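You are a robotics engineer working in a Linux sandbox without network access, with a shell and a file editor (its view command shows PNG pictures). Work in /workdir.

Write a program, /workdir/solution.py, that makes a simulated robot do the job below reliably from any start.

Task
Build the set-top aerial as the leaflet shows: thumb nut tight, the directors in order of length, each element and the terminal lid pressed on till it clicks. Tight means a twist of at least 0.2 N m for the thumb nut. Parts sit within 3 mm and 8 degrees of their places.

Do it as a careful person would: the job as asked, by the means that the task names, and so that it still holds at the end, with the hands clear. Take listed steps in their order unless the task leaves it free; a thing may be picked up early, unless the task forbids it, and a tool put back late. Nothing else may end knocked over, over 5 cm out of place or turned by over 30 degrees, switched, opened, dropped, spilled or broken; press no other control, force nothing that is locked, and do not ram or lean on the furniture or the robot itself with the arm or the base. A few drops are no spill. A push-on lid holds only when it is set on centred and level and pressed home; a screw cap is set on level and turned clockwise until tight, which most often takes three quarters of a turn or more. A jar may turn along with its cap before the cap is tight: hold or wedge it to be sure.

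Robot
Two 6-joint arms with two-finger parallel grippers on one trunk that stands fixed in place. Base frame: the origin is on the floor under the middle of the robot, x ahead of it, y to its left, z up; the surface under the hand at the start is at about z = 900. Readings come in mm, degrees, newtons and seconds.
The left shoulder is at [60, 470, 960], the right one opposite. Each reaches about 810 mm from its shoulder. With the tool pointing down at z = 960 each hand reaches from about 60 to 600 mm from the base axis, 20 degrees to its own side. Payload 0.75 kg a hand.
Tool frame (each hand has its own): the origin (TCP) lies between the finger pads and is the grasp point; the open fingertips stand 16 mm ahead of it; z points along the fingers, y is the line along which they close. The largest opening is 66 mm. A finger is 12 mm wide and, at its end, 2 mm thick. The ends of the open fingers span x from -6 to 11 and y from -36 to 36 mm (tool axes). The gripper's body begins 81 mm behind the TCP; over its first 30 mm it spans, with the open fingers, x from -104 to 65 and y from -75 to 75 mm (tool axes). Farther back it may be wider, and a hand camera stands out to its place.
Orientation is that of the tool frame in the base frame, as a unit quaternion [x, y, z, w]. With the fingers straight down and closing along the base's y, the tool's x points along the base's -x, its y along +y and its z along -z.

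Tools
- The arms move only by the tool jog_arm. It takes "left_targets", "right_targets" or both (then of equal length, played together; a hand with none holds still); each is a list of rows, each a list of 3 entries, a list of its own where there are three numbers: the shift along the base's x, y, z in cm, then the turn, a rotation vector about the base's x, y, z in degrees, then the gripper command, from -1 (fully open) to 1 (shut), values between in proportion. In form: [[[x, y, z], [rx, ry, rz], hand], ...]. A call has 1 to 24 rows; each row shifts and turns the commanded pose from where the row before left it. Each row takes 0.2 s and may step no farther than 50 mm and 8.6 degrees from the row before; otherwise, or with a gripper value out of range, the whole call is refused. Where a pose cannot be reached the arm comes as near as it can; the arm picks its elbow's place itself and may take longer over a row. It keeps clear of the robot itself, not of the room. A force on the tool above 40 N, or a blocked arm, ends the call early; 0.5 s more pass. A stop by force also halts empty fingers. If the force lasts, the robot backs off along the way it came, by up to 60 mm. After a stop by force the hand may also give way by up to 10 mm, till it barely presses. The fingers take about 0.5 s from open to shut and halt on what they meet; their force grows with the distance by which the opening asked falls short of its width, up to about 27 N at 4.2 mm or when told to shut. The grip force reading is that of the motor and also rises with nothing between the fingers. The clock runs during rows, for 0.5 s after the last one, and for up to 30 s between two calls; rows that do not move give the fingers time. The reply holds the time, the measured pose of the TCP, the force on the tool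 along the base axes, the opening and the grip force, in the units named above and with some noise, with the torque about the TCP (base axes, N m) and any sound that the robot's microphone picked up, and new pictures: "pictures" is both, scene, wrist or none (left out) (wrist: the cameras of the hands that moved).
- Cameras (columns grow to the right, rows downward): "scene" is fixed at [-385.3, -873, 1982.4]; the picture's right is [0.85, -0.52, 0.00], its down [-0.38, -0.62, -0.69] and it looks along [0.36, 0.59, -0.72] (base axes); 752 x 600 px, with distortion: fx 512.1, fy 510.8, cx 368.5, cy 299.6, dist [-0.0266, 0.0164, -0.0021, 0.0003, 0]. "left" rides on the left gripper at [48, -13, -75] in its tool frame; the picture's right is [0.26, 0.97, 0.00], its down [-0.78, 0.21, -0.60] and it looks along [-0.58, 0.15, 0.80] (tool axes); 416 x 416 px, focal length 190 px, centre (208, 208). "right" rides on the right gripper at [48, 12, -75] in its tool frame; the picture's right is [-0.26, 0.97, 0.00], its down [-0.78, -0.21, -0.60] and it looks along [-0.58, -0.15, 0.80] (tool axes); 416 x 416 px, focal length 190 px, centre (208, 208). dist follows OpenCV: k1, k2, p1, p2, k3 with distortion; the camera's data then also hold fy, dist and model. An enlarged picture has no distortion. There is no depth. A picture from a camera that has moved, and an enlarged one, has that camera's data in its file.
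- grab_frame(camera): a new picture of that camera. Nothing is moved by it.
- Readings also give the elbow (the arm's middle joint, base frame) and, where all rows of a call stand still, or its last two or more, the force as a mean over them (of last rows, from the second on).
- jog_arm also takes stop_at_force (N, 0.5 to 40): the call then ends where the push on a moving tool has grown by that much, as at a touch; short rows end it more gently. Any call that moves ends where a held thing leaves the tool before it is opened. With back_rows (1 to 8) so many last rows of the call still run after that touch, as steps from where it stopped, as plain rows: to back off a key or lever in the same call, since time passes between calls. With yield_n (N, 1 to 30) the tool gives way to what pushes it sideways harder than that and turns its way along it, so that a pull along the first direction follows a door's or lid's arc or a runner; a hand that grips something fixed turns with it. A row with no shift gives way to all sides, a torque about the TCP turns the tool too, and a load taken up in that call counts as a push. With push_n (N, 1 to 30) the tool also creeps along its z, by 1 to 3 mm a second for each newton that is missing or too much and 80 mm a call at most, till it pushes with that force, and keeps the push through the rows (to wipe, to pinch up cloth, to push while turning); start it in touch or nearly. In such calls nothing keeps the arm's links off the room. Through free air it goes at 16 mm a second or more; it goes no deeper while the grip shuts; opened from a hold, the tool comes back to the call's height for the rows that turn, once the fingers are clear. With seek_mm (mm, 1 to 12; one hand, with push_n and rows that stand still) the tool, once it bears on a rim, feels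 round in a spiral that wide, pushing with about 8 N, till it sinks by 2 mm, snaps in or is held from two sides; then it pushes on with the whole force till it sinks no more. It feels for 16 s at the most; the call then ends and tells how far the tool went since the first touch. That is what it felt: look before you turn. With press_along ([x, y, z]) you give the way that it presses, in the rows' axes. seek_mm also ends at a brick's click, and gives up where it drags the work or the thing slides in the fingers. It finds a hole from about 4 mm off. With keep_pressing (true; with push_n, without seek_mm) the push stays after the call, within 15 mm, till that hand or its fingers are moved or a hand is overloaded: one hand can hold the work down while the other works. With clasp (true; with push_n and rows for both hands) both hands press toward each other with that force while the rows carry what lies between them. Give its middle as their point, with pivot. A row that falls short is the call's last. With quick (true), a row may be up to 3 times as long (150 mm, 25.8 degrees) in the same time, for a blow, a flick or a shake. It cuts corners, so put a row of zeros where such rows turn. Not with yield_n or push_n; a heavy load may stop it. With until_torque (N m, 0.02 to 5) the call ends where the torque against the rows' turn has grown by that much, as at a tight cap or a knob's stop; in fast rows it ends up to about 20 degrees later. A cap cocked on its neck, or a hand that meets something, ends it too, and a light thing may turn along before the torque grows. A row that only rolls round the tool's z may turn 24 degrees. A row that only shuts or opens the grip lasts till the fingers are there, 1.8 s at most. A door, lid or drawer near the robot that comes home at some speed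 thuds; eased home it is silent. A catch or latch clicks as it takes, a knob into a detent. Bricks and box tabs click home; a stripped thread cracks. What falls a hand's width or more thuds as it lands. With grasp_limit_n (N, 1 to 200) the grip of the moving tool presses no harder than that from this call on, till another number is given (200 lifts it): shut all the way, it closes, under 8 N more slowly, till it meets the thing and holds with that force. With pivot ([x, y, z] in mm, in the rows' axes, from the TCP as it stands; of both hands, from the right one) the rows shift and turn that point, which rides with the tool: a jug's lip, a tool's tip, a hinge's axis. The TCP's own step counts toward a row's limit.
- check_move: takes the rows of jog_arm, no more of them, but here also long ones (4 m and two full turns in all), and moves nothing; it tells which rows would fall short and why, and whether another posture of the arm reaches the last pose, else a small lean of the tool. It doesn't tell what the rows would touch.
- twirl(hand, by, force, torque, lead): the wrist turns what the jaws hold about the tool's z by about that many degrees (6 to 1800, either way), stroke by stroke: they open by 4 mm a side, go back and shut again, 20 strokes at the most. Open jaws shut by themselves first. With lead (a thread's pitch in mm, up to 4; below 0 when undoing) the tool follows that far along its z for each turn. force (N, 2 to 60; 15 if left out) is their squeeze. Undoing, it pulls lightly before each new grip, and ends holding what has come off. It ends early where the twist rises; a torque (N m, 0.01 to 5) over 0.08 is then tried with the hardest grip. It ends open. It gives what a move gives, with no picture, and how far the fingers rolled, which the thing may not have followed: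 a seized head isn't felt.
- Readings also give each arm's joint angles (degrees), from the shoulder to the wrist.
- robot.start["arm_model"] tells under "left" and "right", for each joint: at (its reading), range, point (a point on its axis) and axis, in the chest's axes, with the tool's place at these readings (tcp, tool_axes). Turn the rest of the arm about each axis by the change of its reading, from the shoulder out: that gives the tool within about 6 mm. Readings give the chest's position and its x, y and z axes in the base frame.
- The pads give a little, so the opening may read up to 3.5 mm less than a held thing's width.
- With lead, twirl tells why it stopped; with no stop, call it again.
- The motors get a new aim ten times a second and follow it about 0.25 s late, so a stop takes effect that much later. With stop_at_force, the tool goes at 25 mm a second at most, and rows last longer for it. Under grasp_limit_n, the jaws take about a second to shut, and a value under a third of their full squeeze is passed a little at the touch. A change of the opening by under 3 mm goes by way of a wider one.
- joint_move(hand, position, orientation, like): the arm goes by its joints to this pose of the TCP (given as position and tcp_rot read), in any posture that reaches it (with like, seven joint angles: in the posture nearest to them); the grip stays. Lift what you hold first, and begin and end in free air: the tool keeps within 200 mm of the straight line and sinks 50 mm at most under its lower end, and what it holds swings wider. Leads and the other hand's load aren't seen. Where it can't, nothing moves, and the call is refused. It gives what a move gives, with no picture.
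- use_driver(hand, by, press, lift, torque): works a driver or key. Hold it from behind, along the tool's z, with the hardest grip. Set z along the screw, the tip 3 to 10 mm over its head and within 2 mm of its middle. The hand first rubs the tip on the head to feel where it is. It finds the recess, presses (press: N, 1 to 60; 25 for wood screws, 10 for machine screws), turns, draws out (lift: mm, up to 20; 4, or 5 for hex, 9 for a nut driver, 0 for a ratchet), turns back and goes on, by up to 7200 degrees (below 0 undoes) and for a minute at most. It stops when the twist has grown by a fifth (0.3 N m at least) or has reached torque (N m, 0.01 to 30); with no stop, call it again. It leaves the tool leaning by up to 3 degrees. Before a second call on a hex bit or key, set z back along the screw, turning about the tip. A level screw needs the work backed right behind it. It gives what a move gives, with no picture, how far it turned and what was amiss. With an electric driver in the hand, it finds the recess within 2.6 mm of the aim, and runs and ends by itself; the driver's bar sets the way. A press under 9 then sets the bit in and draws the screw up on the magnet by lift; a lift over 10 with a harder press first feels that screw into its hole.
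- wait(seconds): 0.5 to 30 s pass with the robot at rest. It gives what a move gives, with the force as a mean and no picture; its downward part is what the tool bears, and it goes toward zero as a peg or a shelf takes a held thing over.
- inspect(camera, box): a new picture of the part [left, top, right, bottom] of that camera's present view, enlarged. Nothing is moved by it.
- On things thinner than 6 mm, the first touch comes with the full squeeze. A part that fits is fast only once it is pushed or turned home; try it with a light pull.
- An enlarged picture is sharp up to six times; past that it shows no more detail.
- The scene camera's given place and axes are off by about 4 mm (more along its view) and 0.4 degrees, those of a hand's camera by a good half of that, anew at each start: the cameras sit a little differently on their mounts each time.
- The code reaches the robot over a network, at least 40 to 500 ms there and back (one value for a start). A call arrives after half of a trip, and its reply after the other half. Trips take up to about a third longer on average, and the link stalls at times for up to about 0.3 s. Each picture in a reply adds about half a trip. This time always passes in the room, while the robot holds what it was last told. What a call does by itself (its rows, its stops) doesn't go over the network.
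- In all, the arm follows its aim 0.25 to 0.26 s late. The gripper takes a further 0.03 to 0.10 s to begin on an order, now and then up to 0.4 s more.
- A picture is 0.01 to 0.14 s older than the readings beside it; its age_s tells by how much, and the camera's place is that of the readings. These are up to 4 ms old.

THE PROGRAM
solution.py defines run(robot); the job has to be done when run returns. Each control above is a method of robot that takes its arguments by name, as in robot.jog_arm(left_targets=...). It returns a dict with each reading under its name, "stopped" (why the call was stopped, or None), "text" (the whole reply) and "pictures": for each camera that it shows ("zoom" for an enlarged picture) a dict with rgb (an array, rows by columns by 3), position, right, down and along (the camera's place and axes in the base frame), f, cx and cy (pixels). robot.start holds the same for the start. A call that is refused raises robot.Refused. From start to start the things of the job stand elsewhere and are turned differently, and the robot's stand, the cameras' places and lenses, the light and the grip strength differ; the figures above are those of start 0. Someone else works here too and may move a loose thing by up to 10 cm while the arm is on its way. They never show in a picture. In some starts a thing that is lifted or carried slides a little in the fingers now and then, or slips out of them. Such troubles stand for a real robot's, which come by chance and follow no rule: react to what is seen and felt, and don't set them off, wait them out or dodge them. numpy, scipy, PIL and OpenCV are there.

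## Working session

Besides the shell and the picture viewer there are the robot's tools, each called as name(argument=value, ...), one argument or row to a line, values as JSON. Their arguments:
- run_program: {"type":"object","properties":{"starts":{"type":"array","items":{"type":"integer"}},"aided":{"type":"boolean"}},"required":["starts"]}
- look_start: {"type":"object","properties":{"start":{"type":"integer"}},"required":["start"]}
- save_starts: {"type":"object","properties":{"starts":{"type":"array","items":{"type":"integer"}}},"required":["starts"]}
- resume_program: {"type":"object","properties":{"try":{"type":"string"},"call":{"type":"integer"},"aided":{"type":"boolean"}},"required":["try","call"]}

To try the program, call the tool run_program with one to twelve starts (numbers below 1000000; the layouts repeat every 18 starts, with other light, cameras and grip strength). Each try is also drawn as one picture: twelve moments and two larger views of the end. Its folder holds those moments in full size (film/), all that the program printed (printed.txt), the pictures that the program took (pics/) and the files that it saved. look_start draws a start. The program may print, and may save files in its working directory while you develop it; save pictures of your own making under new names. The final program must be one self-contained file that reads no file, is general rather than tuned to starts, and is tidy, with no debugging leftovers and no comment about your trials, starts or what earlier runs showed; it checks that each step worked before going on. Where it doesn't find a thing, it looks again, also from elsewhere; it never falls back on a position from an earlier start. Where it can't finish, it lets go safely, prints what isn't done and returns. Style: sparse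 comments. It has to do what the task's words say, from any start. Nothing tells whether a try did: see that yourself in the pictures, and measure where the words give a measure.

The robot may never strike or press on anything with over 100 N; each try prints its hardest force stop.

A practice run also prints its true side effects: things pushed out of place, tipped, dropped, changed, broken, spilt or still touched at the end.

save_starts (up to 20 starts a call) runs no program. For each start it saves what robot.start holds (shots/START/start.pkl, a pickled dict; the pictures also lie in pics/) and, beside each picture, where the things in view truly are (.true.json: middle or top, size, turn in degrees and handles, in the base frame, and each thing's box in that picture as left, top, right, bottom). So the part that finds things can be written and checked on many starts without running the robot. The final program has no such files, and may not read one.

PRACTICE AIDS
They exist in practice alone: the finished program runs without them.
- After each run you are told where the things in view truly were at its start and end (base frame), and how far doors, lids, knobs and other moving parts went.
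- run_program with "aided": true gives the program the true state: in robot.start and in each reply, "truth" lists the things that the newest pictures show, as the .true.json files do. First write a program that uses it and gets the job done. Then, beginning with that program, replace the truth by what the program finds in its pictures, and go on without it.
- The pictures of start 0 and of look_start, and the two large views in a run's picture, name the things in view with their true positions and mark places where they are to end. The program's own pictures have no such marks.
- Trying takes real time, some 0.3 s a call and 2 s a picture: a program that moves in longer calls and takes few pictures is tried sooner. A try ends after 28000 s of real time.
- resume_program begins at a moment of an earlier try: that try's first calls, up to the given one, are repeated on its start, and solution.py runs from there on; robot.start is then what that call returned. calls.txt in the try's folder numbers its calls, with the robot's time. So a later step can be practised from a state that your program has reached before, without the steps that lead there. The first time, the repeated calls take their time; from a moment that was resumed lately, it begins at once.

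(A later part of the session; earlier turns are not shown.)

```bash
cd /workdir; wc -l src/*.py; cat src/h_find.py; cat src/k_look.py
```

```text
   127 src/a_geom.py
   229 src/b_arm.py
   101 src/c_view.py
   101 src/d_shape.py
    65 src/e_parts.py
   175 src/f_fit.py
   149 src/g_calib.py
   292 src/h_find.py
   176 src/i_room.py
   121 src/j_grasp.py
   208 src/k_look.py
   244 src/l_handle.py
   194 src/m_site.py
   340 src/n_build.py
  2522 total


# ---------------------------------------------------------------- finding parts

WORK_LOW, WORK_HIGH = np.array([180, -900, TABLE + 3]), np.array([760, 900, TABLE + 125])
BOARDS = ("director board", "fittings board")
FLAT = ("foot", *BOARDS, "boom")
FLOORS = (0, 8)  # heights of the table and of the boards' plates
MARKS = {  # the patch of paint that gives a part away: paint, place, size
    "dipole": ("white", (0, 0, 13), 30), **{paint: (paint, (0, 0, 6), 18) for paint in DIRECTORS},
    "reflector": ("black", (0, 0, 30), 18), "mast": ("black", (0, 0, 95), 24), "nut": ("brass", (0, 0, 10), 20),
    "lid": ("grey", (0, 0, 5), 30)}
RESTING_UPS = {  # the directions of a part that can point up when it lies about
    "mast": [EZ, EX + 0.11 * EZ, EY + 0.06 * EZ], "nut": [EZ, -EZ, EX + 0.5 * EZ, EX + 2 * EZ],
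    "lid": [EZ, -EZ, EX, EY], "reflector": [EZ, EX, EX + EZ],
    **dict.fromkeys(["dipole", *DIRECTORS], [EZ, -EZ, EX, EX + EZ])}


def standing(up):
    return spin(0, 180) if up[2] < -0.99 else pose(R=swing(up, EZ))


def round_outline(corners, step):
    return np.concatenate([between(a, b, step) for a, b in zip(corners, np.roll(corners, 1, 0))])


class TopView:
    """The table from straight above: each cell has the median tone of all views."""

    STEP = 2

    def __init__(self, views, height):
        axes = map(np.arange, WORK_LOW[:2], WORK_HIGH[:2], [self.STEP] * 2)
        self.grid = np.stack(np.meshgrid(*axes, TABLE + height, indexing="ij"), -1)[:, :, 0]
        strips = [self.merge(views, strip) for strip in np.array_split(self.grid, 20)]
        self.tone, self.bare = map(np.concatenate, zip(*strips))

    @staticmethod
    def merge(views, grid):
        """The cells' tones, and how much they look like bare table."""
        tones, weights = [], []
        for view in views:
            uv, steepness = view.project(grid), (view.eye[2] - TABLE) ** 2 / norm(grid - view.eye) ** 3
            tones.append(view.tone(uv))
            weights.append(view.sees(uv) * (view.depth(grid) > 20) * steepness)
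        tones, weights = np.array(tones), np.array(weights)
        order = np.argsort(tones[..., 0], 0)
        total = np.cumsum(np.take_along_axis(weights, order, 0), 0)
        median = np.take_along_axis(order, (total >= total[-1] / 2).argmax(0)[None], 0)
        return (np.take_along_axis(tones, median[..., None], 0)[0] * (total[-1] > 0)[..., None],
                np.sum(weights * likeness(tones, np.float32(PAINTS["table"])), 0) / (total[-1] + 1e-9))

    def like(self, paint):
        return likeness(self.tone, np.float32(PAINTS[paint]))

    def under(self, body):
        local = apply(inv(body.pose), self.grid)
        return np.all((local > body.shape.low - 10) & (local < body.shape.high + 10), -1)

    def without(self, bodies):
        blanked = copy.copy(self)
        for body in bodies:
            blanked.tone = blanked.tone * ~self.under(body)[..., None]
        return blanked

    def cells(self, points):
        cell = np.clip((points[..., :2] - WORK_LOW[:2]) / self.STEP + 0.5, 0, np.array(self.bare.shape) - 1)
        return tuple(np.moveaxis(cell.astype(int), -1, 0))

    def match(self, layers, yaws, stride):
        """The pose on the table at which each layer's points read the most in its image."""
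        (rows, columns), rim, found = self.bare.shape, 280, []
        layers = [(np.pad(np.float32(image) / len(points), rim), points) for image, points in layers]
        for yaw in yaws:
            total = sum(image[i:i + rows:stride, j:j + columns:stride] for image, points in layers
                        for i, j in np.round(apply(spin(2, yaw), points)[:, :2] / self.STEP).astype(int) + rim)
            x, y, _ = self.grid[::stride, ::stride][np.unravel_index(total.argmax(), total.shape)]
            found.append((total.max(), x, y, yaw))
        _, x, y, yaw = max(found)
        return shift(x, y, TABLE) @ spin(2, yaw)

    def guesses(self, body):
        if body.name == "boom":
            light, holes = self.tone[..., 0], np.outer([STUD_HOLE, *HOLES.values()], EX)
            spots = np.minimum(ndimage.black_tophat(ndimage.gaussian_filter(light, 0.8), 7), 0.5)
            return [self.match([(3 * spots, holes), (self.like("metal"), holes + 12 * EX)], np.arange(0, 360, 1.2), 1)]
        paint, size = self.like("slate" if body.name == "foot" else "wood"), 2 * body.shape.high[:2]
        layers = [(sign * paint, round_outline(frame(*size - 12 * sign, 0), 30)) for sign in (1, -1)]
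        rough = heading(self.match(layers, np.arange(0, 180, 3), 2)[:3, 0])
        where = self.match(layers, rough + np.arange(-2, 2.1, 0.5), 1)
        return [where @ spin(2, turn) @ pose(start) for turn in (0, 180) for start in [0 * EX, *ring(3.5, 3, 0)]]

    def front_edge(self):
        """A pose on the metal trim of the table's front, with x pointing onto the table."""
        trim = np.minimum(ndimage.black_tophat(self.tone[..., 1], (7, 1)), 0.06)
        return self.match([(trim, np.outer(np.linspace(-550, 550, 41), EY))], np.arange(-6, 6, 0.25), 1)

    def covered(self, edge, bodies, size):
        """The cells under things at least this wide, other than the given bodies."""
        taken = (self.bare < 0.55) & (apply(inv(edge), self.grid)[..., 0] > 20)
        for body in bodies:
            taken &= ~self.under(body)
        disc = cv2.getStructuringElement(cv2.MORPH_ELLIPSE, (size // self.STEP | 1,) * 2)
        return cv2.morphologyEx(taken.astype(np.uint8), cv2.MORPH_OPEN, disc) > 0


class Votes:
    """For each place in a box of the room: how well the views agree that it has a given paint."""

    def __init__(self, views, paints, low, high, step):
        self.paints, self.low, self.step = np.array(paints, np.float32), low, step
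        self.grid = np.stack(np.meshgrid(*map(np.arange, low, high, [step] * 3), indexing="ij"), -1)
        places = self.grid.reshape(-1, 3)
        total, count = np.zeros((len(paints), len(places)), np.float32), np.full(len(places), 0.15, np.float32)
        witnesses = np.zeros(len(places), np.uint8)
        for view in views:
            rough = self.grid[:, :, 0].reshape(-1, 3)
            uv, slack = view.project(rough), view.f * (high[2] - low[2]) / 200
            near = np.all((uv > -slack) & (uv < view.size + slack), -1) & (norm(rough - view.eye) < 3.3 * view.f)
            index = np.nonzero(np.repeat(near, self.grid.shape[2]))[0]
            uv = view.project(places[index])
            seen = view.sees(uv)
            index, (u, v) = index[seen], uv[seen].astype(int).T
            weight = np.minimum(view.f / norm(places[index] - view.eye), 1).astype(np.float32) ** 2
            for share, paint in zip(total, self.paints):
                share[index] += weight * view.likeness(paint)[v, u]
            count[index] += weight
            witnesses[index] += 1
        total /= count * np.where(witnesses > 1, 1, 3)
        self.witnesses = witnesses.reshape(self.grid.shape[:3])
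        self.shares = total.T.reshape(self.grid.shape[:3] + (-1,))

    def channel(self, paints):
        return norm(np.asarray(paints)[..., None, :] - self.paints).argmin(-1)

    def read(self, points, channel):
        cell = np.clip((points - self.low) / self.step + 0.5, 0, np.array(self.grid.shape[:3]) - 1).astype(int)
        return self.shares[cell[..., 0], cell[..., 1], cell[..., 2], channel]

    def erase(self, body):
        local = apply(inv(body.pose), self.grid)
        near = np.all((local > body.shape.low - 5) & (local < body.shape.high + 5), -1)
        near[near] = body.shape.distance(local[near]) < 5
        self.shares[near] = 0

    def marks(self, name):
        """Middles of patches like the one that gives this part away, the clearest first."""
        paint, _, size = MARKS[name]
        share, blur = self.shares[..., self.channel(PAINTS[paint])] ** 2, size / 4 / self.step
        share = (ndimage.gaussian_filter(share, (blur, blur, 0.5), mode="constant")
                 - 0.8 * ndimage.gaussian_filter(share, (3 * blur, 3 * blur, 0.5), mode="constant"))
        peaks = (share == ndimage.maximum_filter(share, 5)) & (share > 0.004)
        return self.grid[peaks][np.argsort(-share[peaks])]


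def guesses(body, mark, views):
    """Poses that explain the paints round a mark, the best one for each way the part may lie."""
    shape, (_, anchor, size) = body.shape, MARKS[body.name]
    radius = norm(shape.corners - anchor).max() + size / 4 + 8
    low = np.r_[mark[:2] - radius, TABLE + 1]
    high = np.r_[mark[:2] + radius, mark[2] + min(radius, 10 + shape.high[2] - anchor[2]) + 20]
    votes = Votes(views, np.unique(shape.paints, axis=0), low, high, np.clip(radius / 40, 2, 3))
    channel = votes.channel(shape.paints)
    odds = 1 / np.sqrt(np.bincount(channel)[channel])
    pick = CHANCE.choice(len(channel), 160, p=odds / odds.sum())
    skin, normals, channel = shape.skin[pick] - anchor, shape.normals[pick], channel[pick]
    gyration = np.sqrt(np.mean(norm(skin) ** 2) - np.mean(skin ** 2, 0))

    def merit(T):
        inner = apply(T, skin - normals * (1.8 + size / 50))
        outer = apply(T, skin + normals * (3.5 + size / 50))
        sunk = np.maximum(TABLE - inner[..., 2].min(-1), 0)
        return np.mean(votes.read(inner, channel) - 0.7 * votes.read(outer, channel), -1) - 0.02 * sunk

    found = []
    for up in RESTING_UPS[body.name]:
        for rise in (0, -22, 22) if body.name == "reflector" and up is EZ else (0,):
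            T = pose(mark + rise * EZ) @ spin(2, np.arange(0, 360, 1.5)) @ standing(up)
            for spread in (9, 7, 5, 4, 3, 2, 1.5, 1):
                T = np.repeat(T[np.argsort(-merit(T))[:2 + int(spread * 2)]], 16, 0)
                noise = CHANCE.normal(size=(len(T), 6)) * spread * (np.arange(len(T)) % 16 > 0)[:, None]
                T = T @ pose(noise[:, :3] * (0.3 + size / 150), rot(noise[:, 3:] * np.minimum(40 / gyration, 0.5)))
            score = merit(T)
            found.append((score.max(), T[score.argmax()] @ shift(*-np.array(anchor))))
    return found


def lowest(body):
    return apply(body.pose, body.shape.corners)[:, 2].min() - TABLE


def variants(body):
    """Poses that a rough guess is easily mistaken for."""
    name, where = body.name, body.local
    if name in FLAT:
        flat = pose((*body.middle[:2], TABLE + 7.5)) @ spin(2, heading(where[:3, 0]))
        return [flat @ spin(0, roll) @ shift(z=-7.5) for roll in range(0, 360, 90 if name == "boom" else 360)]
    middle = {"nut": 10.1, "lid": 5, "dipole": 13.3, "mast": 95, "reflector": 35}.get(name, 7)
    centred, poses = where @ shift(z=middle), [where]
    if abs(where[2, 2]) < 0.85:
        turns = [spin(2, 90)] if name == "mast" else [spin(1, turn) for turn in (90, 180, 270)]
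        poses += [centred @ turn @ shift(z=-middle) for turn in turns]
    if name == "reflector":
        poses += [where @ shift(z=rung) for where in poses[:3:2] for rung in (-28, 28)]
    upright = levelled(centred @ spin(1, 180 * (where[2, 2] < 0)), centred[2, 3])
    for turn in {"mast": (0, 45, 90, 135), "nut": (0, 15), "lid": (0, 90)}.get(name, (0,)):
        poses += [upright @ spin(2, turn) @ spin(1, flip) @ shift(z=-middle) for flip in (180, 0)]
        poses += [levelled(poses[-1], TABLE + floor - body.shape.low[2]) for floor in FLOORS]
    if name == "nut":
        poses += [upright @ spin(2, turn) @ spin(1, 50) @ shift(z=-middle) for turn in range(0, 360, 45)]
    return [where for where in poses if lowest(body.at(where)) > -8]


def rated(guess):
    """Scores a fitted body that lies about: standing flat is likely, floating or sunk in the table is not."""
    height, upright = lowest(guess), guess.local[2, 2]
    flat = upright > 0.997 and min(abs(height - floor) for floor in FLOORS) < 2
    guess.score = guess.support + 0.04 * (upright > 0.95) + 0.04 * flat - 0.03 * max(-2 - height, height - 22, 0)
    return guess


def holes_shown(boom, views):
    """From -1 to 1: whether the boom's holes show as dark spots in the views that face their side."""
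    holes, dark = apply(boom.pose, [(x, 0, 15) for x in HOLES.values()]), []
    for view in views:
        spots = view.project(holes + np.outer((0, -8, 8), boom.pose[:3, 0])[:, None])
        light = view.tone(spots)[..., 0]
        seen = view.sees(spots).all(0) & (angle(view.eye - holes, boom.pose[:3, 2]) < 72)
        dark += list((light[1:].min(0) - light[0])[seen] > 0.08)
    return (2 * sum(dark) - len(dark)) / (len(dark) + 2)


def best(bodies):
    return max(bodies, key=lambda body: body.score)


def fitted(body, where, views, others, reaches=(3, 1.5)):
    guess = body.at(where)
    fit([guess], sharpest(views, guess.middle, 4), others, reaches, leeway=(10, 10, 10, 2, 2, 10))
    core = apply(guess.local, body.shape.skin[::6] - 2.5 * body.shape.normals[::6])
    overlap = sum(np.mean(other.shape.distance(apply(inv(other.pose), core)) < -0.5) for other in others)
    rated(guess).score -= overlap
    if body.name == "boom":
        guess.score += 0.3 * holes_shown(guess, views) + 0.15 * (guess.local[2, 2] > 0.9)
    return guess


def polished(body, views, others):
    """The best fit in the neighbourhood of a rough pose."""
    tries = [fitted(body, where, views, others) for where in [body.local, *variants(body)]]
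    for spread in (2.5, 1.5):
        for guess in sorted(tries, key=lambda guess: -guess.score)[:3]:
            tries += [fitted(body, nudged(guess.local, spread * step * (1, 1, 0.4, 1, 1, 2)), views, others)
                      for step in CHANCE.normal(size=(3, 6))]
    return best(tries)


def identify(body, marks, views, others):
    """The best fit of a loose part at each of the marks, the likeliest first."""
    found, most = [], 0.15
    for mark in marks:
        showing = sharpest(views, mark, 7)
        if body.shape.high.max() > 110:
            showing += [v for v in views if v.f < 250 and v not in showing and norm(v.eye - mark) < 500]
        options = guesses(body, mark, showing) if len(showing) > 1 else []
        own = max([0] + [merit for merit, _ in options])
        most = max(most, own)
        tries = [fitted(body, where, views, others, (6, 3, 1.5)) for merit, where in options if merit > 0.55 * most]
        if tries:
            found.append(polished(best(tries), views, others) if best(tries).score > 0.17 else best(tries))
            found[-1].score += own / 2
            if found[-1].score > 0.8:
                break
    return sorted(found, key=lambda guess: -guess.score)


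def identify_flat(body, top, views, others):
    tries = [body.at(where) for where in top.without(other for other in others if other.name in FLAT).guesses(body)]
    for guess in tries:
        near = sorted(views, key=lambda view: norm(view.eye - guess.middle) / view.f)
        fit([guess], near[:12], others, reaches=(4, 2, 1.5), leeway=(5, 5, 2, 0.05, 0.05, 3))
    return best(map(rated, tries))


def identify_boards(boards, top, views, others):
    """The two boards look much alike, so each is tried in both places."""
    options = []
    for board in boards:
        first = identify_flat(board, top, views, others)
        options.append((first, identify_flat(board, top.without([first]), views, others)))
    return max(itertools.product(*options),
               key=lambda pair: sum(board.score for board in pair) + (norm(pair[0].middle - pair[1].middle) > 190))


# ---------------------------------------------------------------- moving about and looking

SURVEY = [  # the left hand's x, y, z, yaw, pitch and roll; the right hand mirrors them
    (260, 150, 1135, 10, -10, 0), (330, 200, 1135, -60, 0, -12), (360, 330, 1150, -75, -12, -8),
    (370, 470, 1180, -65, 0, -12), (340, 600, 1190, -80, -15, 0), (260, 620, 1190, -10, -18, 0),
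    (330, 480, 1180, 5, 0, 10), (290, 340, 1150, -5, -22, -8), (370, 540, 1190, 70, -8, 10),
    (370, 400, 1160, 80, -15, 5), (360, 260, 1140, 65, 0, 12)]
SURVEY_MIDDLE = [(320, 110, 1125, 75, 0, 20), (290, 30, 1125, 0, -15, 20)]
REST = (270, 370, 1190, -25, -18, 0)
SURE = 0.36  # the support above which a fit is believed


def mirrored(arm, x, y, z, yaw, pitch, roll):
    return shift(x, arm.side * y, z) @ fingers_down(arm.side * yaw, pitch, arm.side * roll)


def balls_of(arm):
    return arm_balls(arm, arm.q, cargo_of(arm))


def heart(body):
    """The point of a part that is looked at."""
    return apply(body.pose, MARKS[body.name][1]) if body.name in MARKS else body.middle


def spots_on(body, point, radius):
    """A few points of a body, most of them near a given point."""
    cloud = apply(body.pose, body.shape.cloud)
    distances = norm(cloud - point)
    return cloud[np.argsort(distances)[(np.linspace(0, 0.9, 9) ** 2 * np.sum(distances < radius)).astype(int)]]


def hidden_share(eyes, spots, bodies):
    hidden = np.zeros((len(spots), len(eyes)), bool)
    for body in bodies:
        if apply(body.pose, body.shape.corners)[:, 2].max() > spots[:, 2].min():
            back = inv(body.pose)
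            hidden |= [body.shape.hides(apply(back, eyes), spot) for spot in apply(back, spots)]
    return hidden.mean(0)


class Workplace(Rig):
    """The robot together with what it knows of the table."""

    def __init__(self, robot):
        super().__init__(robot)
        self.bodies = {name: Body(name, shape) for name, shape in part_shapes().items()}
        self.room, self.calibration, self.fitted, self.setbacks = None, None, [], 0

    def others(self, *bodies):
        return [body for body in self.bodies.values() if body.local is not None and body not in bodies]

    def obstacles(self, *without, extra=(), beside=None):
        standing_about = [body for body in self.others(*without) if not body.holder]
        return Obstacles(self.room, [*standing_about, *extra], balls_of(beside) if beside else ())

    def travel(self, arm, goal):
        for _ in range(3):
            stations = Route(arm, goal, self.obstacles(beside=self.other(arm))).find()
            arm.follow([q for a, b in zip([arm.q, *stations], stations) for q in arm.arc(a, b)])
            if norm(offset(arm.tool, goal)[:3]) < 20:
                return
        raise Trouble(f"the {arm.name} arm is held up")

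    def rest(self, arm):
        self.travel(arm, mirrored(arm, *REST))

    def move(self, arm, goal):
        """Takes the tool to a pose; the other arm makes room if it is in the way."""
        other = self.other(arm)
        if arm.margin(goal) < -8:
            raise Trouble(f"the {arm.name} arm does not reach")
        if not other.held and gaps(arm_balls(arm, arm.ik(goal), cargo_of(arm)), balls_of(other)).min() < 70:
            self.rest(other)
        try:
            self.travel(arm, goal)
        except NoWay:
            if other.held:
                raise
            self.rest(other)
            self.travel(arm, goal)

    def photograph(self, arm):
        return View(arm, self.call("grab_frame", camera=arm.name)["pictures"][arm.name])

    def zoom(self, arm, point, radius):
        local = apply(inv(arm.tool @ arm.mount), point)
        half = np.clip(arm.f * radius * norm(local) / local[2] ** 2, 32, arm.centre.min() - 1)
        middle = np.clip(arm.centre + arm.f * local[:2] / local[2], half, 2 * arm.centre - half)
        box = np.r_[middle - half, middle + half].tolist()
        return View(arm, self.call("inspect", camera=arm.name, box=box)["pictures"]["zoom"])

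    def viewpoint(self, arm, point, radius, earlier, elevation, subjects):
        """The cost of the arm's best pose to look at a point from, and that pose."""
        other, distance = self.other(arm), np.clip(120 + 1.6 * radius, 220, 420)
        yaw, dip, roll, away = CHANCE.uniform((0, 12, 0, 0.7 * distance), (360, 88, 360, 560), (7000, 4)).T
        cameras = pose(point) @ spin(2, yaw) @ spin(1, 90 + dip) @ spin(2, roll) @ pose(np.outer(away, -EZ))
        tools = cameras @ spin(0, -35) @ inv(arm.mount)
        if angle(apply(inv(arm.tool @ arm.mount @ spin(0, 35)), point) * (0.5, 1, 1), EZ) < 9:
            tools[0] = arm.tool
        tools = tools[(arm.margin(tools) > 4) & (tools[:, 2, 3] > TABLE + 70)][:500]
        balls = arm_balls(arm, arm.ik(tools), hand_balls(FULL_OPENING))
        tools = tools[(self.obstacles().clearance(balls).min(1) > 28) & (gaps(balls, balls_of(other)).min(1) > 70)]
        if not len(tools):
            return np.inf, None
        eyes, hand = (tools @ arm.mount)[:, :3, 3], Body("hand", hand_shape(round(other.width)), other.tool)
        hidden = hidden_share(eyes, point + np.r_[ring(14, 5, 0), ring(5, 3, 12)], [*self.others(*subjects), hand])
        hidden += sum(hidden_share(eyes, spots_on(body, point, radius), [*self.others(body), hand]) ** 2 for body in subjects)
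        cost = (3.5 * hidden + np.abs(norm(eyes - point) - distance) / 250 + strain(arm, tools) / 2
                + np.abs(90 - angle(eyes - point, EZ) - elevation) / 40
                + np.sqrt(norm((arm.ik(tools) - arm.q) * Route.LEVERS)) / 18
                + sum(5 * (1 - norm(np.cross(unit(eyes - point), unit(view.eye - point)))) ** 1.5 for view in earlier))
        return cost.min(), tools[cost.argmin()]

    def look(self, point, radius, earlier=(), elevation=55, subjects=(), arms=None):
        """An enlarged view of a place from a free hand, from another side than the earlier views."""
        arms = arms or [arm for arm in self.arms if not arm.held]
        options = [(*self.viewpoint(arm, point, radius, earlier, elevation, subjects), arm) for arm in arms]
        _, tool, arm = min(options, key=lambda option: option[0])
        if tool is None:
            raise Trouble("no place to look from")
        if norm(offset(tool, arm.tool)) > 0.5:
            self.travel(arm, tool)
        return self.zoom(arm, point, radius)

    def sweep(self):
        """Takes both hands over the whole table, picturing it from many sides."""
        views = []
        stops = [(self.arms, stop) for stop in SURVEY]
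        stops += [([arm], stop) for arm in self.arms for stop in (*SURVEY_MIDDLE, REST)]
        for arms, stop in stops:
            self.play({arm: arm.rows(arm.arc(arm.q, arm.ik(mirrored(arm, *stop)))) for arm in arms})
            views += [self.photograph(arm) for arm in arms if stop is not REST]
        return views

    def survey(self):
        """Calibrates the arms and finds the parts and the clutter."""
        views = self.sweep()
        self.calibration = Calibration(self.arms, views)
        top, ground = TopView(views, 12), TopView(views, 2)
        foot, boom = self.bodies["foot"], self.bodies["boom"]
        foot.adopt(identify_flat(foot, top, views, []))
        for board in identify_boards(map(self.bodies.get, BOARDS), top, views, [foot]):
            self.bodies[board.name].adopt(board)
        boom.adopt(identify_flat(boom, top, views, self.others()))
        edge = ground.front_edge()
        votes = Votes(views, [PAINTS[paint] for paint, _, _ in MARKS.values()], WORK_LOW, WORK_HIGH, 6)
        votes.shares[ground.covered(edge, self.others(), 70)[ground.cells(votes.grid)]] = 0
        votes.shares[apply(inv(edge), votes.grid)[..., 0] < -12] = 0
        for name in ("foot", "boom", *MARKS):
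            body = self.bodies[name]
            if name in MARKS:
                for guess in identify(body, votes.marks(name)[:12], views, self.others())[:1]:
                    body.adopt(guess)
            if body.support > SURE:
                votes.erase(body)
        grounded = [self.bodies[name] for name in ("foot", *BOARDS)]
        self.calibration.refine(grounded + [body for body in self.others(*grounded) if body.support > SURE], views, grounded)
        self.room = Room(ground, edge, self.others(), views)

    def examine(self, body, earlier):
        """Looks closely at where a loose part is thought to be, and tells whether it is there."""
        radius, views = np.clip(norm(body.shape.high) + 12, 40, 240 if body.name in FLAT else 100), []
        for _ in range(2):
            views.append(self.look(body.middle, radius, views, subjects=[body]))
        earlier += views
        others, tries = self.others(body), [body]
        for guess in tries:
            guess = polished(guess, views, others)
            if min(guess.score, guess.support) > SURE + 0.1 * (len(earlier) > 2 or norm(guess.middle - body.middle) > 6):
                body.adopt(guess)
                self.calibration.learn(body)
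                return True
            if len(tries) == 1 and body.name in MARKS:
                tries += self.candidates(body, earlier, heart(body), 60)[:1]
        return False

    def candidates(self, body, views, centre, radius):
        others = self.others(body)
        if body.name in FLAT:
            return [identify_flat(body, TopView(views, 12), views, others)]
        low, high = np.r_[centre[:2] - radius, TABLE + 3], np.r_[centre[:2] + radius, TABLE + 165]
        votes = Votes(views, [PAINTS[MARKS[body.name][0]]], low, high, 5)
        for other in others:
            votes.erase(other)
        marks = votes.marks(body.name)
        return identify(body, marks[(self.room.clutter(marks) > 0) & (self.room.inset(marks) > -12)][:6], views, others)

    def locate(self, body):
        """Finds a loose part: where it was last, else near there, else anywhere on the table."""
        last, views = body.local, []
        places = [(self.room.edge[0, 3] + 130, y) for y in (-100, 150, -350, 400, -600, 600)]
        if last is not None:
            if body.holder or self.examine(body, views):
                return
            places = [body.middle[:2]] * 2 + sorted(places, key=lambda place: norm(place - body.middle[:2]))
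        for place in places * 2:
            centre, views = np.r_[place, TABLE + 15], views[-12:]
            for count in range(4):
                views.append(self.look(centre, 190, views[len(views) - count:], 65))
            for guess in self.candidates(body, views, centre, 230)[:2]:
                body.adopt(guess)
                if guess.score > 0.35 and self.examine(body, views):
                    return
                body.local = last
        raise Lost(f"the {body.name} is nowhere to be seen")
```

```bash
cd /workdir; cat src/m_site.py src/n_build.py
```

```text
# ---------------------------------------------------------------- a place to build

def aside_cost(body):
    """The cost of standing a part elsewhere first."""
    return {"boom": 10, "reflector": 12}.get(body.name, 2.5)


def screwing_pose(arm, nut, turn=0.0):
    """The hand straight over the nut, with the fingertips low on its head."""
    place = nut[..., :3, 3] + 22.5 * EZ
    return pose(place) @ fingers_down(heading(place - arm.shoulder) + turn)


def sliding_way(start, site, timing=1.0, count=25):
    way, share = offset(site, start)[..., None, :], np.linspace(0, 1, count)
    turn = heading(start[:3, 0]) + ((way[..., 5] + 90) % 180 - 90) * share ** timing
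    return pose(np.r_[start[:2, 3], TABLE] + way[..., :3] * np.outer(share, (1, 1, 0))) @ spin(2, turn)


def swept(body, way):
    """Whether the foot, or the hand that slides it, would come near a body on this way."""
    local = apply(inv(way), apply(body.pose, thinned(body.shape.cloud, 20)))[..., :2]
    return norm(np.maximum(np.abs(local) - (98, 30), 0)).min((-1, -2)) < (70 if body.name == "mast" else 43)


class SitePlanner(Handler):
    """Slides the foot to where the arms reach every seat, and clears what would be in the way there."""

    def ghosts(self, site, before=None, way=()):
        """The aerial as it will stand when a given part's turn has come, and the foot on its way."""
        poses = itertools.takewhile(lambda item: item[0] != before, layout(site).items())
        return [self.bodies[name].at(where) for name, where in [*poses, *(("foot", where) for where in way[::3])]]

    def seat_costs(self, body, seat, obstacles, turned=True):
        """By arm and grasp: the cost of seating a part, which a leaning hand does less well."""
        grasps, seats = Grasps(body.name, body.shape), alike(body.name, seat)[:None if turned else 1]
        return self.reach_costs(body, seats, obstacles, grasps.firm).min(1) + 2.5 * (1 + grasps.tools[:, 2, 2])

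    def onward_costs(self, body, site):
        obstacles = Obstacles(self.room, self.ghosts(site, body.name))
        return Grasps(body.name, body.shape).relayed(self.seat_costs(body, layout(site)[body.name], obstacles))

    def among(self, *bodies):
        return Obstacles(self.room, [*map(self.bodies.get, BOARDS), *bodies])

    def site_strain(self, sites):
        """The cost of sliding the foot to each site, of turning the nut there, and of working near the table's edge."""
        foot, poses = self.bodies["foot"], layout(sites)
        way = sliding_way(foot.pose, sites, count=2)
        cost = 2 * np.min([strain(arm, shift(z=40) @ screwing_pose(arm, poses["nut"])) for arm in self.arms], 0)
        cost += np.sqrt(norm(offset(way[:, -1], way[:, 0]))) / 8
        cost += np.maximum(5 - self.room.inset(apply(sites, foot.shape.corners)).min(1), 0) / 10
        return cost + sum(np.clip(1 - self.room.inset(poses[name][:, :3, 3]) / 80, 0, 2) for name in SEATS)

    def site_costs(self, sites, holding):
        """A rough measure of the work and the risk of building at each site, given the costs of holding the parts."""
        cost, poses, way = self.site_strain(sites), layout(sites), sliding_way(self.bodies["foot"].pose, sites, count=5)
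        for name in SEATS:
            body = self.bodies[name]
            grasps = Grasps(name, body.shape)
            tools = alike(name, poses[name])[:, ::1 + 3 * (name == "nut"), None] @ grasps.tools[grasps.firm]
            seating = np.stack([strain(arm, shift(z=rise_of(body)) @ tools).min(1) for arm in self.arms], 1)
            cost += (seating + np.minimum(holding[name] + grasps.costs, 9)[:, grasps.firm]).min((1, 2))
            beside = norm(np.maximum(np.abs(apply(inv(poses["boom"]), heart(body))[:, :2]) - (215, 0), 0))
            shaded = np.clip((130 - beside) / 60, 0, 1) * (name not in ("mast", "boom"))
            cost += aside_cost(body) * np.maximum(swept(body, way), shaded)
        return cost

    def rough_sites(self):
        """Poses of the foot to build at, the likeliest first, each with a way to slide it there."""
        foot, fixed = self.bodies["foot"], self.among()
        rim = foot.shape.balls[foot.shape.balls[:, 2] < 9][::2]
        x, y, yaw = CHANCE.uniform((260, -500, 0), (570, 420, 360), (40000, 3)).T
        sites = np.r_[alike("foot", foot.pose), pose(np.c_[x, y, 0 * x + TABLE]) @ spin(2, yaw)]
        nuts = sites @ layout(np.eye(4))["nut"]
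        sites = sites[np.max([arm.margin(screwing_pose(arm, nuts)) for arm in self.arms], 0) > 0]
        for balls in (rim[::16], rim[::4], rim):
            sites = sites[self.room.inset(apply(sites, balls[:, :3])).min(1) > -30]
            sites = sites[fixed.clearance(placed(sites, balls), floor=0).min(1) > 6]
        holding = {name: Grasps(name, self.bodies[name].shape).relayed(self.pick_costs(self.bodies[name], fixed))
                   for name in SEATS}
        cost = np.concatenate([[], *(self.site_costs(sites[i:i + 200], holding) for i in range(0, len(sites), 200))])
        across_boom = swept(self.bodies["boom"], sliding_way(foot.pose, sites, count=5))
        while np.isfinite(cost).any():
            site = sites[cost.argmin()]
            cost[cost.argmin()] = np.inf
            if min(self.room.clutter(apply(ghost.pose, ghost.shape.corners)).min() for ghost in self.ghosts(site)[1:]) < 25:
                continue
            for timing in (1, 0.4, 2.5):
                way = sliding_way(foot.pose, site, timing)
                clearance = fixed.clearance(placed(way, rim), floor=0).min(1)
                if clearance.min() > min(3, clearance[0] - 2):
                    yield site, way
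                    awkward = swept(self.bodies["boom"], way)
                    cost[norm(offset(sites, site) * (1, 1, 0, 0, 0, 2)) < 35 - 25 * (awkward & ~across_boom)] = np.inf
                    cost += 1.5 * awkward * across_boom
                    break

    def burdens(self, body, site, way):
        """The cost of getting a part to its seat from where it lies, and the cost if it is moved aside first."""
        boom, onward = self.bodies["boom"], self.onward_costs(body, site) + Grasps(body.name, body.shape).costs
        now, later = ((self.pick_costs(body, self.among(*ghosts)) + onward).min()
                      for ghosts in ([], self.ghosts(site, body.name)))
        if swept(body, way) or body in self.lying_on(boom):
            later = np.inf
        if body is boom and later > now + aside_cost(body) and len(self.free_spots(body, self.ghosts(site, "boom", way))) < 4:
            return later, np.inf
        return later, min(now, onward.min() + 9) + aside_cost(body)

    def choose_site(self):
        """The foot's pose to build at, the way to slide it there, and the parts to move aside first."""
        parts, options = [self.bodies[name] for name in (*MARKS, "boom")], []
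        for site, way in itertools.islice(self.rough_sites(), 40):
            burdens = np.array([self.burdens(body, site, way) for body in parts])
            cost = burdens.min(1).sum() + self.site_strain(site[None])[0] + 0.3 * len(options) + 4 * self.whims(())
            if np.isfinite(cost):
                options.append((cost, site, way, list(itertools.compress(parts, burdens.argmin(1)))))
            if len(options) == 7:
                break
        if not options:
            raise Trouble("there is no place to build the aerial")
        return min(options, key=lambda option: option[0])[1:]

    def blockers(self, body, onward):
        """The loose parts that have to go before this one can be picked up."""
        covering = [other for other in self.lying_on(body) if body not in self.lying_on(other)]
        loose = sorted((other for other in self.others(body, *self.fitted, *covering) if other.name in MARKS),
                       key=lambda other: norm(apply(other.pose, other.shape.cloud) - heart(body)).min())
        costs = [(self.pick_costs(body, self.obstacles(body, *covering, *loose[:count])) + onward).min()
                 + 2 * sum(map(aside_cost, loose[:count])) for count in range(3)]
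        return covering + loose[:np.argmin(costs)]

    def uncover(self, body, site, way=(), waiting=()):
        """Finds a part and takes away what lies on it or crowds it."""
        self.locate(body)
        if not body.holder:
            for other in self.blockers(body, self.onward_costs(body, site)):
                if other not in waiting:
                    self.clear(other, site, way, [*waiting, body])
                    self.locate(body)

    def clear(self, body, site, way=(), waiting=()):
        """Moves a part aside; a boom that has to move too keeps room to go lengthwise."""
        self.uncover(body, site, way, waiting)
        boom, ghosts = self.bodies["boom"], self.ghosts(site, body.name, way)
        if body is not boom and len(way) and swept(boom, way):
            ghosts += [boom.at(boom.pose @ shift(x)) for x in (-300, 300)]
        self.move_aside(body, ghosts, self.onward_costs(body, site))

    def slide(self, way):
        """Drags the foot by its socket as far along the way as one grasp allows, and returns the rest of the way."""
        foot = self.bodies["foot"]
        grasps = Grasps("foot", foot.shape)
        way = way @ spin(2, 180 * (angle(way[0, :3, 0], foot.pose[:3, 0]) > 90))
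        costs = self.reach_costs(foot, way, self.obstacles(foot))
        stretch = np.isfinite(np.cumsum(costs, 1))
        merit = stretch.sum(1) - np.where(stretch, costs, 0).max(1) - self.whims(costs[:, 0].shape)
        side, index = np.unravel_index(merit.argmax(), merit.shape)
        arm, count = self.arms[side], stretch[side, :, index].sum()
        if count < 2:
            raise NoGrasp("no grasp serves for the foot")
        self.rest(self.other(arm))
        self.grip(arm, foot, grasps.tools[index], grasps.widths[index])
        tools = way[:count] @ inv(levelled(foot.pose, TABLE)) @ arm.tool
        arm.follow(arm.ik(tools), free=False)
        aim = tools[-1]
        for _ in range(4):
            lag = offset(tools[-1], arm.tool) * (1, 1, 0, 0, 0, 1)
            aim = nudged(aim, lag * min(0.9, 12 / norm(lag)))
            if norm(lag) > 4:
                arm.follow(arm.line(aim)[-1:], free=False)
        for _ in range(2):
            arm.push((0, 0, 0))
        arm.let_go()
        arm.back_off()
        return way[count - 1:]

    def set_foot(self):
        foot = self.bodies["foot"]
        site, way, in_the_way = self.choose_site()
        for body, where in [(body, heart(body)) for body in in_the_way]:
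            if norm(heart(body) - where) < 15 or swept(body, way):
                self.persist(self.clear, body, site, way, tries=4)
        for slides in range(6):
            self.locate(foot)
            foot.local = foot.local @ spin(2, 180 * (angle(site[:3, 0], foot.pose[:3, 0]) > 90))
            if norm(offset(foot.pose, site) * (1, 1, 0, 0, 0, 2)) < 8 + 4 * slides:
                return
            if len(way) < 2 or norm(offset(foot.pose, way[0])[:2]) > 15:
                way = sliding_way(foot.pose, site)
            way = self.slide(way)
        raise Trouble("the foot is not in its place")


# ---------------------------------------------------------------- building

ENTRIES = {"mast": 34, "boom": 31.3, "nut": 16.3, "lid": 6}  # the height over its seat at which a part first touches
CLICKING = ("reflector", "dipole", "lid", *DIRECTORS)
TIGHT, SNUG = 0.24, 0.31  # the least twist and the one aimed for, in N m beyond that of the free-running nut
NUT_WIDTH, PITCH, STROKE = 24.8, 1.0, 280


def key_point(body):
    """Where a part meets its seat, in the part's frame."""
    return STUD_HOLE * EX * (body.name == "boom")


class Builder(SitePlanner):
    """Fits the parts in the leaflet's order."""

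    def __init__(self, robot):
        super().__init__(robot)
        self.tight = False

    def host(self, body):
        return self.bodies[SEATS[body.name][0]]

    def seat(self, body):
        return self.host(body).pose @ SEATS[body.name][1]

    def height(self, body):
        return apply(inv(self.seat(body)) @ body.pose, key_point(body))[2]

    def sits(self, body):
        """Whether the part is on its seat; the boom droops and the nut stands high until it is tight."""
        seat, point = self.seat(body), key_point(body)
        gap = apply(body.pose, point) - apply(seat, point)
        turn = norm(offset(alike(body.name, body.pose), seat)[:, 3:]).min()
        high, askew = {"nut": (12, 22), "boom": (5.5, 11)}.get(body.name, (4.6 if body.name == "lid" else 5.5, 9))
        return norm(gap[:2]) < 6.5 and abs(gap[2]) < high and turn < askew

    def carry_along(self, host, before):
        """What is fitted on a part that has moved has moved with it."""
        for body in self.fitted:
            if self.host(body) is host:
                old, body.local = body.local, host.local @ inv(before) @ body.local
                self.carry_along(body, old)

    def track(self, body, views):
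        """Brings the pose of a part of the aerial up to date, and tells whether it was seen there."""
        before, pivot = body.local, pose(key_point(body))
        bases = [before @ spin(0, -np.degrees(np.arcsin(before[2, 1])))]
        if body.name in SEATS:
            seats = alike(body.name, self.seat(body))
            bases.append(seats[norm(offset(seats, before)).argmin()])
        turns = [np.eye(4), *spin(2, np.array([-3, 3])), *spin(1, np.array([-7, -3.5, 3.5, 7]))]
        starts = [base @ pivot @ turn @ inv(pivot) for base in bases for turn in turns[:7 if body.name in SEATS else 3]]
        guess = refit(body, starts, views, self.others(body), (4, 4, 3, 1, 1, 3),
                      lambda where: 0.002 * norm(offset(where @ pivot, before @ pivot)))
        if guess.support > 0.8 * SURE:
            body.adopt(guess)
            self.carry_along(body, before)
        return guess.support > 0.8 * SURE

    def review(self, body):
        radius, views = np.clip(norm(body.shape.high) + 20, 40, 240), []
        for _ in range(2):
            views.append(self.look(body.middle, radius, views, 40, [body]))
        if body.name in CLICKING:
            self.track(self.host(body), views)
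        return self.track(body, views)

    def boom_reversed(self):
        """The foot looks the same both ways round; only the boom on it tells which is which."""
        site, boom, views = self.bodies["foot"].pose, self.bodies["boom"], []
        for _ in range(3):
            views.append(self.look(apply(site, 115 * EZ), 300, views, 60))
        supposed, reverse = (refit(boom, [where], views, [], (4, 4, 4, 1, 3, 3), lambda _: 0).support
                             for where in alike("foot", site) @ inv(site) @ boom.pose)
        return reverse > supposed + 0.04

    def find_aerial(self):
        foot, before = self.bodies["foot"], self.bodies["foot"].local
        if not self.review(foot):
            self.locate(foot)
            foot.local = found = foot.local @ spin(2, 180 * (angle(before[:3, 0], foot.pose[:3, 0]) > 90))
            self.carry_along(foot, before)
            if self.bodies["boom"] in self.fitted and self.boom_reversed():
                foot.local = found @ spin(2, 180)
                self.carry_along(foot, found)
        for body in self.fitted[:2]:
            self.review(body)

    def watch(self, body, sides=2):
        """Measures a held part and its seat together, with its own hand's camera and with the other one's."""
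        host, entry = self.host(body), ENTRIES.get(body.name, 9)
        point = apply(self.seat(body), key_point(body) + (entry + 6) * EZ)
        radius = {"nut": 32, "lid": 45}.get(body.name, 75)
        views = [self.zoom(body.holder, point, 0.8 * radius)]
        for _ in range(sides):
            views.append(self.look(point, radius, views, 25, [body, host]))
        self.feel(body, views)
        if not self.track(host, views):
            self.find_aerial()
            return False
        before = host.local
        fit([body, host], views, self.others(body, host), (2.5, 1.5, 1.2), leeway=(2, 2, 2, 1, 1, 1))
        self.carry_along(host, before)
        return body.support > 0.7 * SURE

    def line_up(self, body, attempt):
        """Holds the part just over its seat; later attempts aim a little beside where the last one stuck."""
        arm, entry = body.holder, ENTRIES.get(body.name, 9)
        aside = spin(2, 137 * attempt)[:3, 0] * 0.6 * np.sqrt(max(attempt - 1, 0))
        for _ in range(6):
            seen = self.watch(body, 1 if self.height(body) > entry + 10 else 2)
            goal = pose(aside - entry * EZ) @ self.seat(body) @ shift(z=entry) @ inv(body.local)
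            error = offset(shift(z=entry + 5) @ goal, arm.tool)
            if not seen or norm(error[:2]) > 15 or norm(error[3:]) > 12:
                arm.follow(arm.line(shift(z=10) @ arm.tool, 5))
                self.hover(body)
            elif norm(error * (1, 1, 0.5, 1, 1, 1)) > 3.5:
                arm.settle(shift(z=entry + 5) @ goal, 2, step=5)
            else:
                arm.settle(shift(z=entry + 3) @ goal, 0.7, step=3)
                return goal
        raise Trouble(f"the {body.name} does not line up with its seat")

    def hover(self, body):
        turned = self.carry(body, alike(body.name, self.seat(body)))
        body.local, body.holder.taken = alike(body.name, np.array([body.local, body.holder.taken]))[:, -turned]

    def lower(self, body, goal):
        """Lets a part down in short steps, and tells whether it went in."""
        arm, entry = body.holder, ENTRIES.get(body.name, 9)
        end = 7 if body.name == "nut" else 0
        for height in np.linspace(entry, end, 2 + int((entry - end) / 6))[1:]:
            arm.follow(arm.line(shift(z=height) @ goal, 2), free=False)
            if offset(arm.tool, goal)[2] > height + 2.5 and body.name not in CLICKING:
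                pivot = shift(z=height) @ goal @ body.local @ pose(key_point(body))
                turns = np.sin(np.linspace(0, 4 * np.pi, 21)) * (12 if body.name == "nut" else 1.5)
                arm.follow(arm.along(pivot @ spin(2, turns) @ inv(pivot) @ shift(z=height) @ goal), free=False)
            if offset(arm.tool, goal)[2] > height + 3.2:
                break
        return offset(arm.tool, goal)[2] < end + 4.5

    def press(self, body, most):
        """Presses a held part on, harder and harder, square to the boom as that dips; tells whether it clicked."""
        arm, seats, trim = body.holder, alike(body.name, self.seat(body)), 0
        seat, socket = seats[norm(offset(seats, body.pose)).argmin()], self.bodies["foot"].pose @ shift(z=30)
        lever = (inv(socket) @ seat)[0, 3]
        for force in np.arange(3, most + 1, 1.5):
            sunk = max(2 - self.height(body), 0)
            if self.snapped or sunk > 6 + abs(lever) / 16 or arm.reading("contact_force")[2] > most + 11:
                break
            aim = socket @ spin(1, np.degrees(sunk * lever / (lever ** 2 + 80 ** 2))) @ inv(socket) @ seat
            aim[2, 3] = body.pose[2, 3]
            lag = arm.line(aim @ inv(body.local))[-1] - arm.q
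            trim = np.clip(trim + 0.6 * lag, -2 * SOFTNESS, 2 * SOFTNESS)
            arm.push(-force * aim[:3, 2], body.pose[:3, 3], lag + trim)
        # Easing off a part that has clicked would pry it loose again, so that one is let go of under pressure.
        for _ in range(0 if self.snapped else 2):
            arm.push(-1.0 * EZ, body.pose[:3, 3])
        return self.snapped

    def insert(self, body):
        arm = body.holder
        self.hover(body)
        for attempt in range(9 if body.name == "nut" else 5):
            goal, self.snapped = self.line_up(body, attempt), False
            inside = self.lower(body, goal)
            if body.name in CLICKING:
                inside = self.press(body, 10 if inside else 5) or self.watch(body) and self.sits(body)
            elif inside:
                arm.push(-2.5 * EZ, apply(body.pose, key_point(body)))
            if inside:
                arm.let_go()
                arm.back_off()
                return
            arm.follow(arm.line(shift(z=ENTRIES.get(body.name, 9) + 6) @ goal, 4))
        raise Trouble(f"the {body.name} does not go onto its seat")

    def press_again(self, body):
        grasps, where = Grasps(body.name, body.shape), self.seat(body)
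        body.local, self.snapped, self.popped = where, False, False
        cost = self.seat_costs(body, where, self.obstacles(body), turned=False) + grasps.costs
        if not np.isfinite(cost.min()):
            raise NoWay(f"no hand gets at the {body.name}")
        side, index = np.unravel_index((cost + self.whims(cost.shape)).argmin(), cost.shape)
        arm = self.arms[side]
        self.grip(arm, body, grasps.tools[index], grasps.widths[index])
        self.press(body, 15)
        arm.let_go()
        arm.back_off()
        body.local = where

    def seen_seated(self, body):
        return any(self.review(body) and self.sits(body) for _ in range(2))

    def on_aerial(self, body):
        """Whether a part that was let go of up on the aerial is still there."""
        return not body.holder and body.local is not None and norm(offset(body.pose, self.seat(body))[:3]) < 30 and self.review(body)

    def fit_part(self, body):
        if self.setbacks:
            self.find_aerial()
        aloft = self.on_aerial(body)
        if not (aloft and self.sits(body)):
            site = self.bodies["foot"].pose
            if not aloft:
                self.uncover(body, site)
            try:
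                self.fetch(body, self.seat_costs(body, self.seat(body), self.obstacles(body)))
            except NoGrasp:
                self.move_aside(body, self.ghosts(site, body.name), self.onward_costs(body, site))
                raise
            self.insert(body)
            if not self.snapped and not self.seen_seated(body):
                raise Trouble(f"the {body.name} is not on its seat")
        if body.name in CLICKING:
            if not self.snapped and self.missing_clicks() >= 0:
                self.press_again(body)
            if not self.snapped and self.missing_clicks() >= 0:
                raise Trouble(f"the {body.name} has not clicked")
            body.local = self.seat(body)
        self.fitted.append(body)
        self.snapped = False

    def missing_clicks(self):
        return sum(body.name in CLICKING for body in self.fitted) - self.clicks

    def mend(self):
        """After a pop, presses the parts on again, the latest first, till every click is accounted for."""
        lid = self.bodies["lid"]
        suspects = [body for body in self.fitted if body.name in CLICKING and not (lid in self.fitted and body is self.host(lid))]
        for _ in range(len(suspects) + 6):
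            if not suspects or not (self.popped or self.missing_clicks() > 0):
                break
            if not self.seen_seated(suspects[-1]):
                self.fitted.remove(suspects[-1])
                self.popped = False
            else:
                try:
                    self.press_again(suspects[-1])
                except NoWay as trouble:
                    print(f"Not sure of a click: {trouble}.")
            if not self.popped:
                suspects.pop()
        self.clicks, self.snapped = self.clicks + self.missing_clicks(), False

    def twist(self, arm):
        return np.mean([self.call("wait", seconds=0.5)[f"{arm.name}_moment"][2] for _ in range(3)])

    def has_nut(self, arm):
        """Whether the fingers are square on the nut and clear of the boom, whose rubbing would pass for twist."""
        return abs(arm.width - NUT_WIDTH) < 3 and apply(arm.tool, FINGERTIP)[2] > self.seat(self.bodies["nut"])[2, 3] + 1.5

    def twist_home(self, arm, free_twist):
        """Turns on in small steps, bearing down to keep the foot still, and tells whether the nut got tight."""
        arm.push(-3.5 * EZ)
        most = 0.0
        for step in range(16):
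            if not self.has_nut(arm):
                break
            twist = self.twist(arm) - free_twist
            most = max(most, twist)
            if twist > SNUG or arm.margin(arm.tool) < -3 or (step > 4 and most < 0.06):
                break
            arm.roll(np.clip(60 * (SNUG - twist), 4, 8))
        arm.push((0, 0, 0))
        return most > TIGHT

    def stroke(self, arm, twists):
        """Grips the nut and turns it as far as the wrist goes, or till it is tight."""
        arm.set_opening(0)
        for _ in range(2):
            if abs(arm.width - NUT_WIDTH) > 3:
                raise Trouble("the fingers have no hold on the nut")
            if arm.roll(STROKE / 2, until_torque=0.11)["stopped"] or arm.reading("moment")[2] > np.median(twists) + 0.1:
                self.tight = self.twist_home(arm, np.median(twists))
                break
            twists.append(arm.reading("moment")[2])
        arm.set_opening(NUT_WIDTH + SLACK)

    def tighten(self):
        nut, twists = self.bodies["nut"], [0.05]
        if self.setbacks:
            self.find_aerial()
        arm = min(self.arms, key=lambda arm: strain(arm, screwing_pose(arm, nut.pose)))
        for strokes in range(16):
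            if self.tight:
                return self.find_aerial()
            above, arm.opening = shift(z=12) @ screwing_pose(arm, nut.pose, 150), NUT_WIDTH + SLACK
            if strokes:
                arm.follow(arm.arc(arm.q, arm.ik(above)))
            else:
                self.move(arm, shift(z=6) @ above)
            if strokes % 3 == 0:
                own = self.zoom(arm, nut.middle, 30)
                nut.local = levelled(nut.local, nut.local[2, 3])
                if not self.track(nut, [own, self.look(nut.middle, 40, [own], 25, [nut], [self.other(arm)])]):
                    raise Trouble("the nut is not where it was")
            arm.settle(screwing_pose(arm, nut.pose, 150), 1.5, step=5)
            self.stroke(arm, twists)
            arm.settle(pose(above[:3, 3] + 12 * self.tight * EZ, arm.tool[:3, :3]), 3.5, step=6)
            nut.local[2, 3] = max(nut.local[2, 3] - PITCH * STROKE / 360, self.seat(nut)[2, 3])
        raise Trouble("the nut does not get tight")

    def remaining(self):
        return [name for name in SEATS if self.bodies[name] not in self.fitted]

    def build(self):
        self.survey()
        for name in MARKS:
            if self.bodies[name].support < 0.5:
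                self.persist(self.locate, self.bodies[name], tries=3)
        self.persist(self.set_foot)
        for _ in range(2 * len(SEATS)):
            if not self.remaining():
                return
            name = self.remaining()[0]
            self.persist(self.fit_part, self.bodies[name])
            if name == "nut":
                self.persist(self.tighten)
            self.persist(self.mend)

    def finish(self):
        """Leaves the hands empty and clear of the aerial."""
        for arm in self.arms if self.room else ():
            with contextlib.suppress(Trouble):
                self.persist(self.rest, arm)


def run(robot):
    builder = Builder(robot)
    try:
        builder.build()
        print("The aerial is built.")
    except SETBACKS as trouble:
        undone = builder.remaining() + ["tightening the nut"] * (not builder.tight)
        print(f"Stopped: {trouble}. Not done: {', '.join(undone) or 'making sure of every click'}.")
    builder.finish()
```

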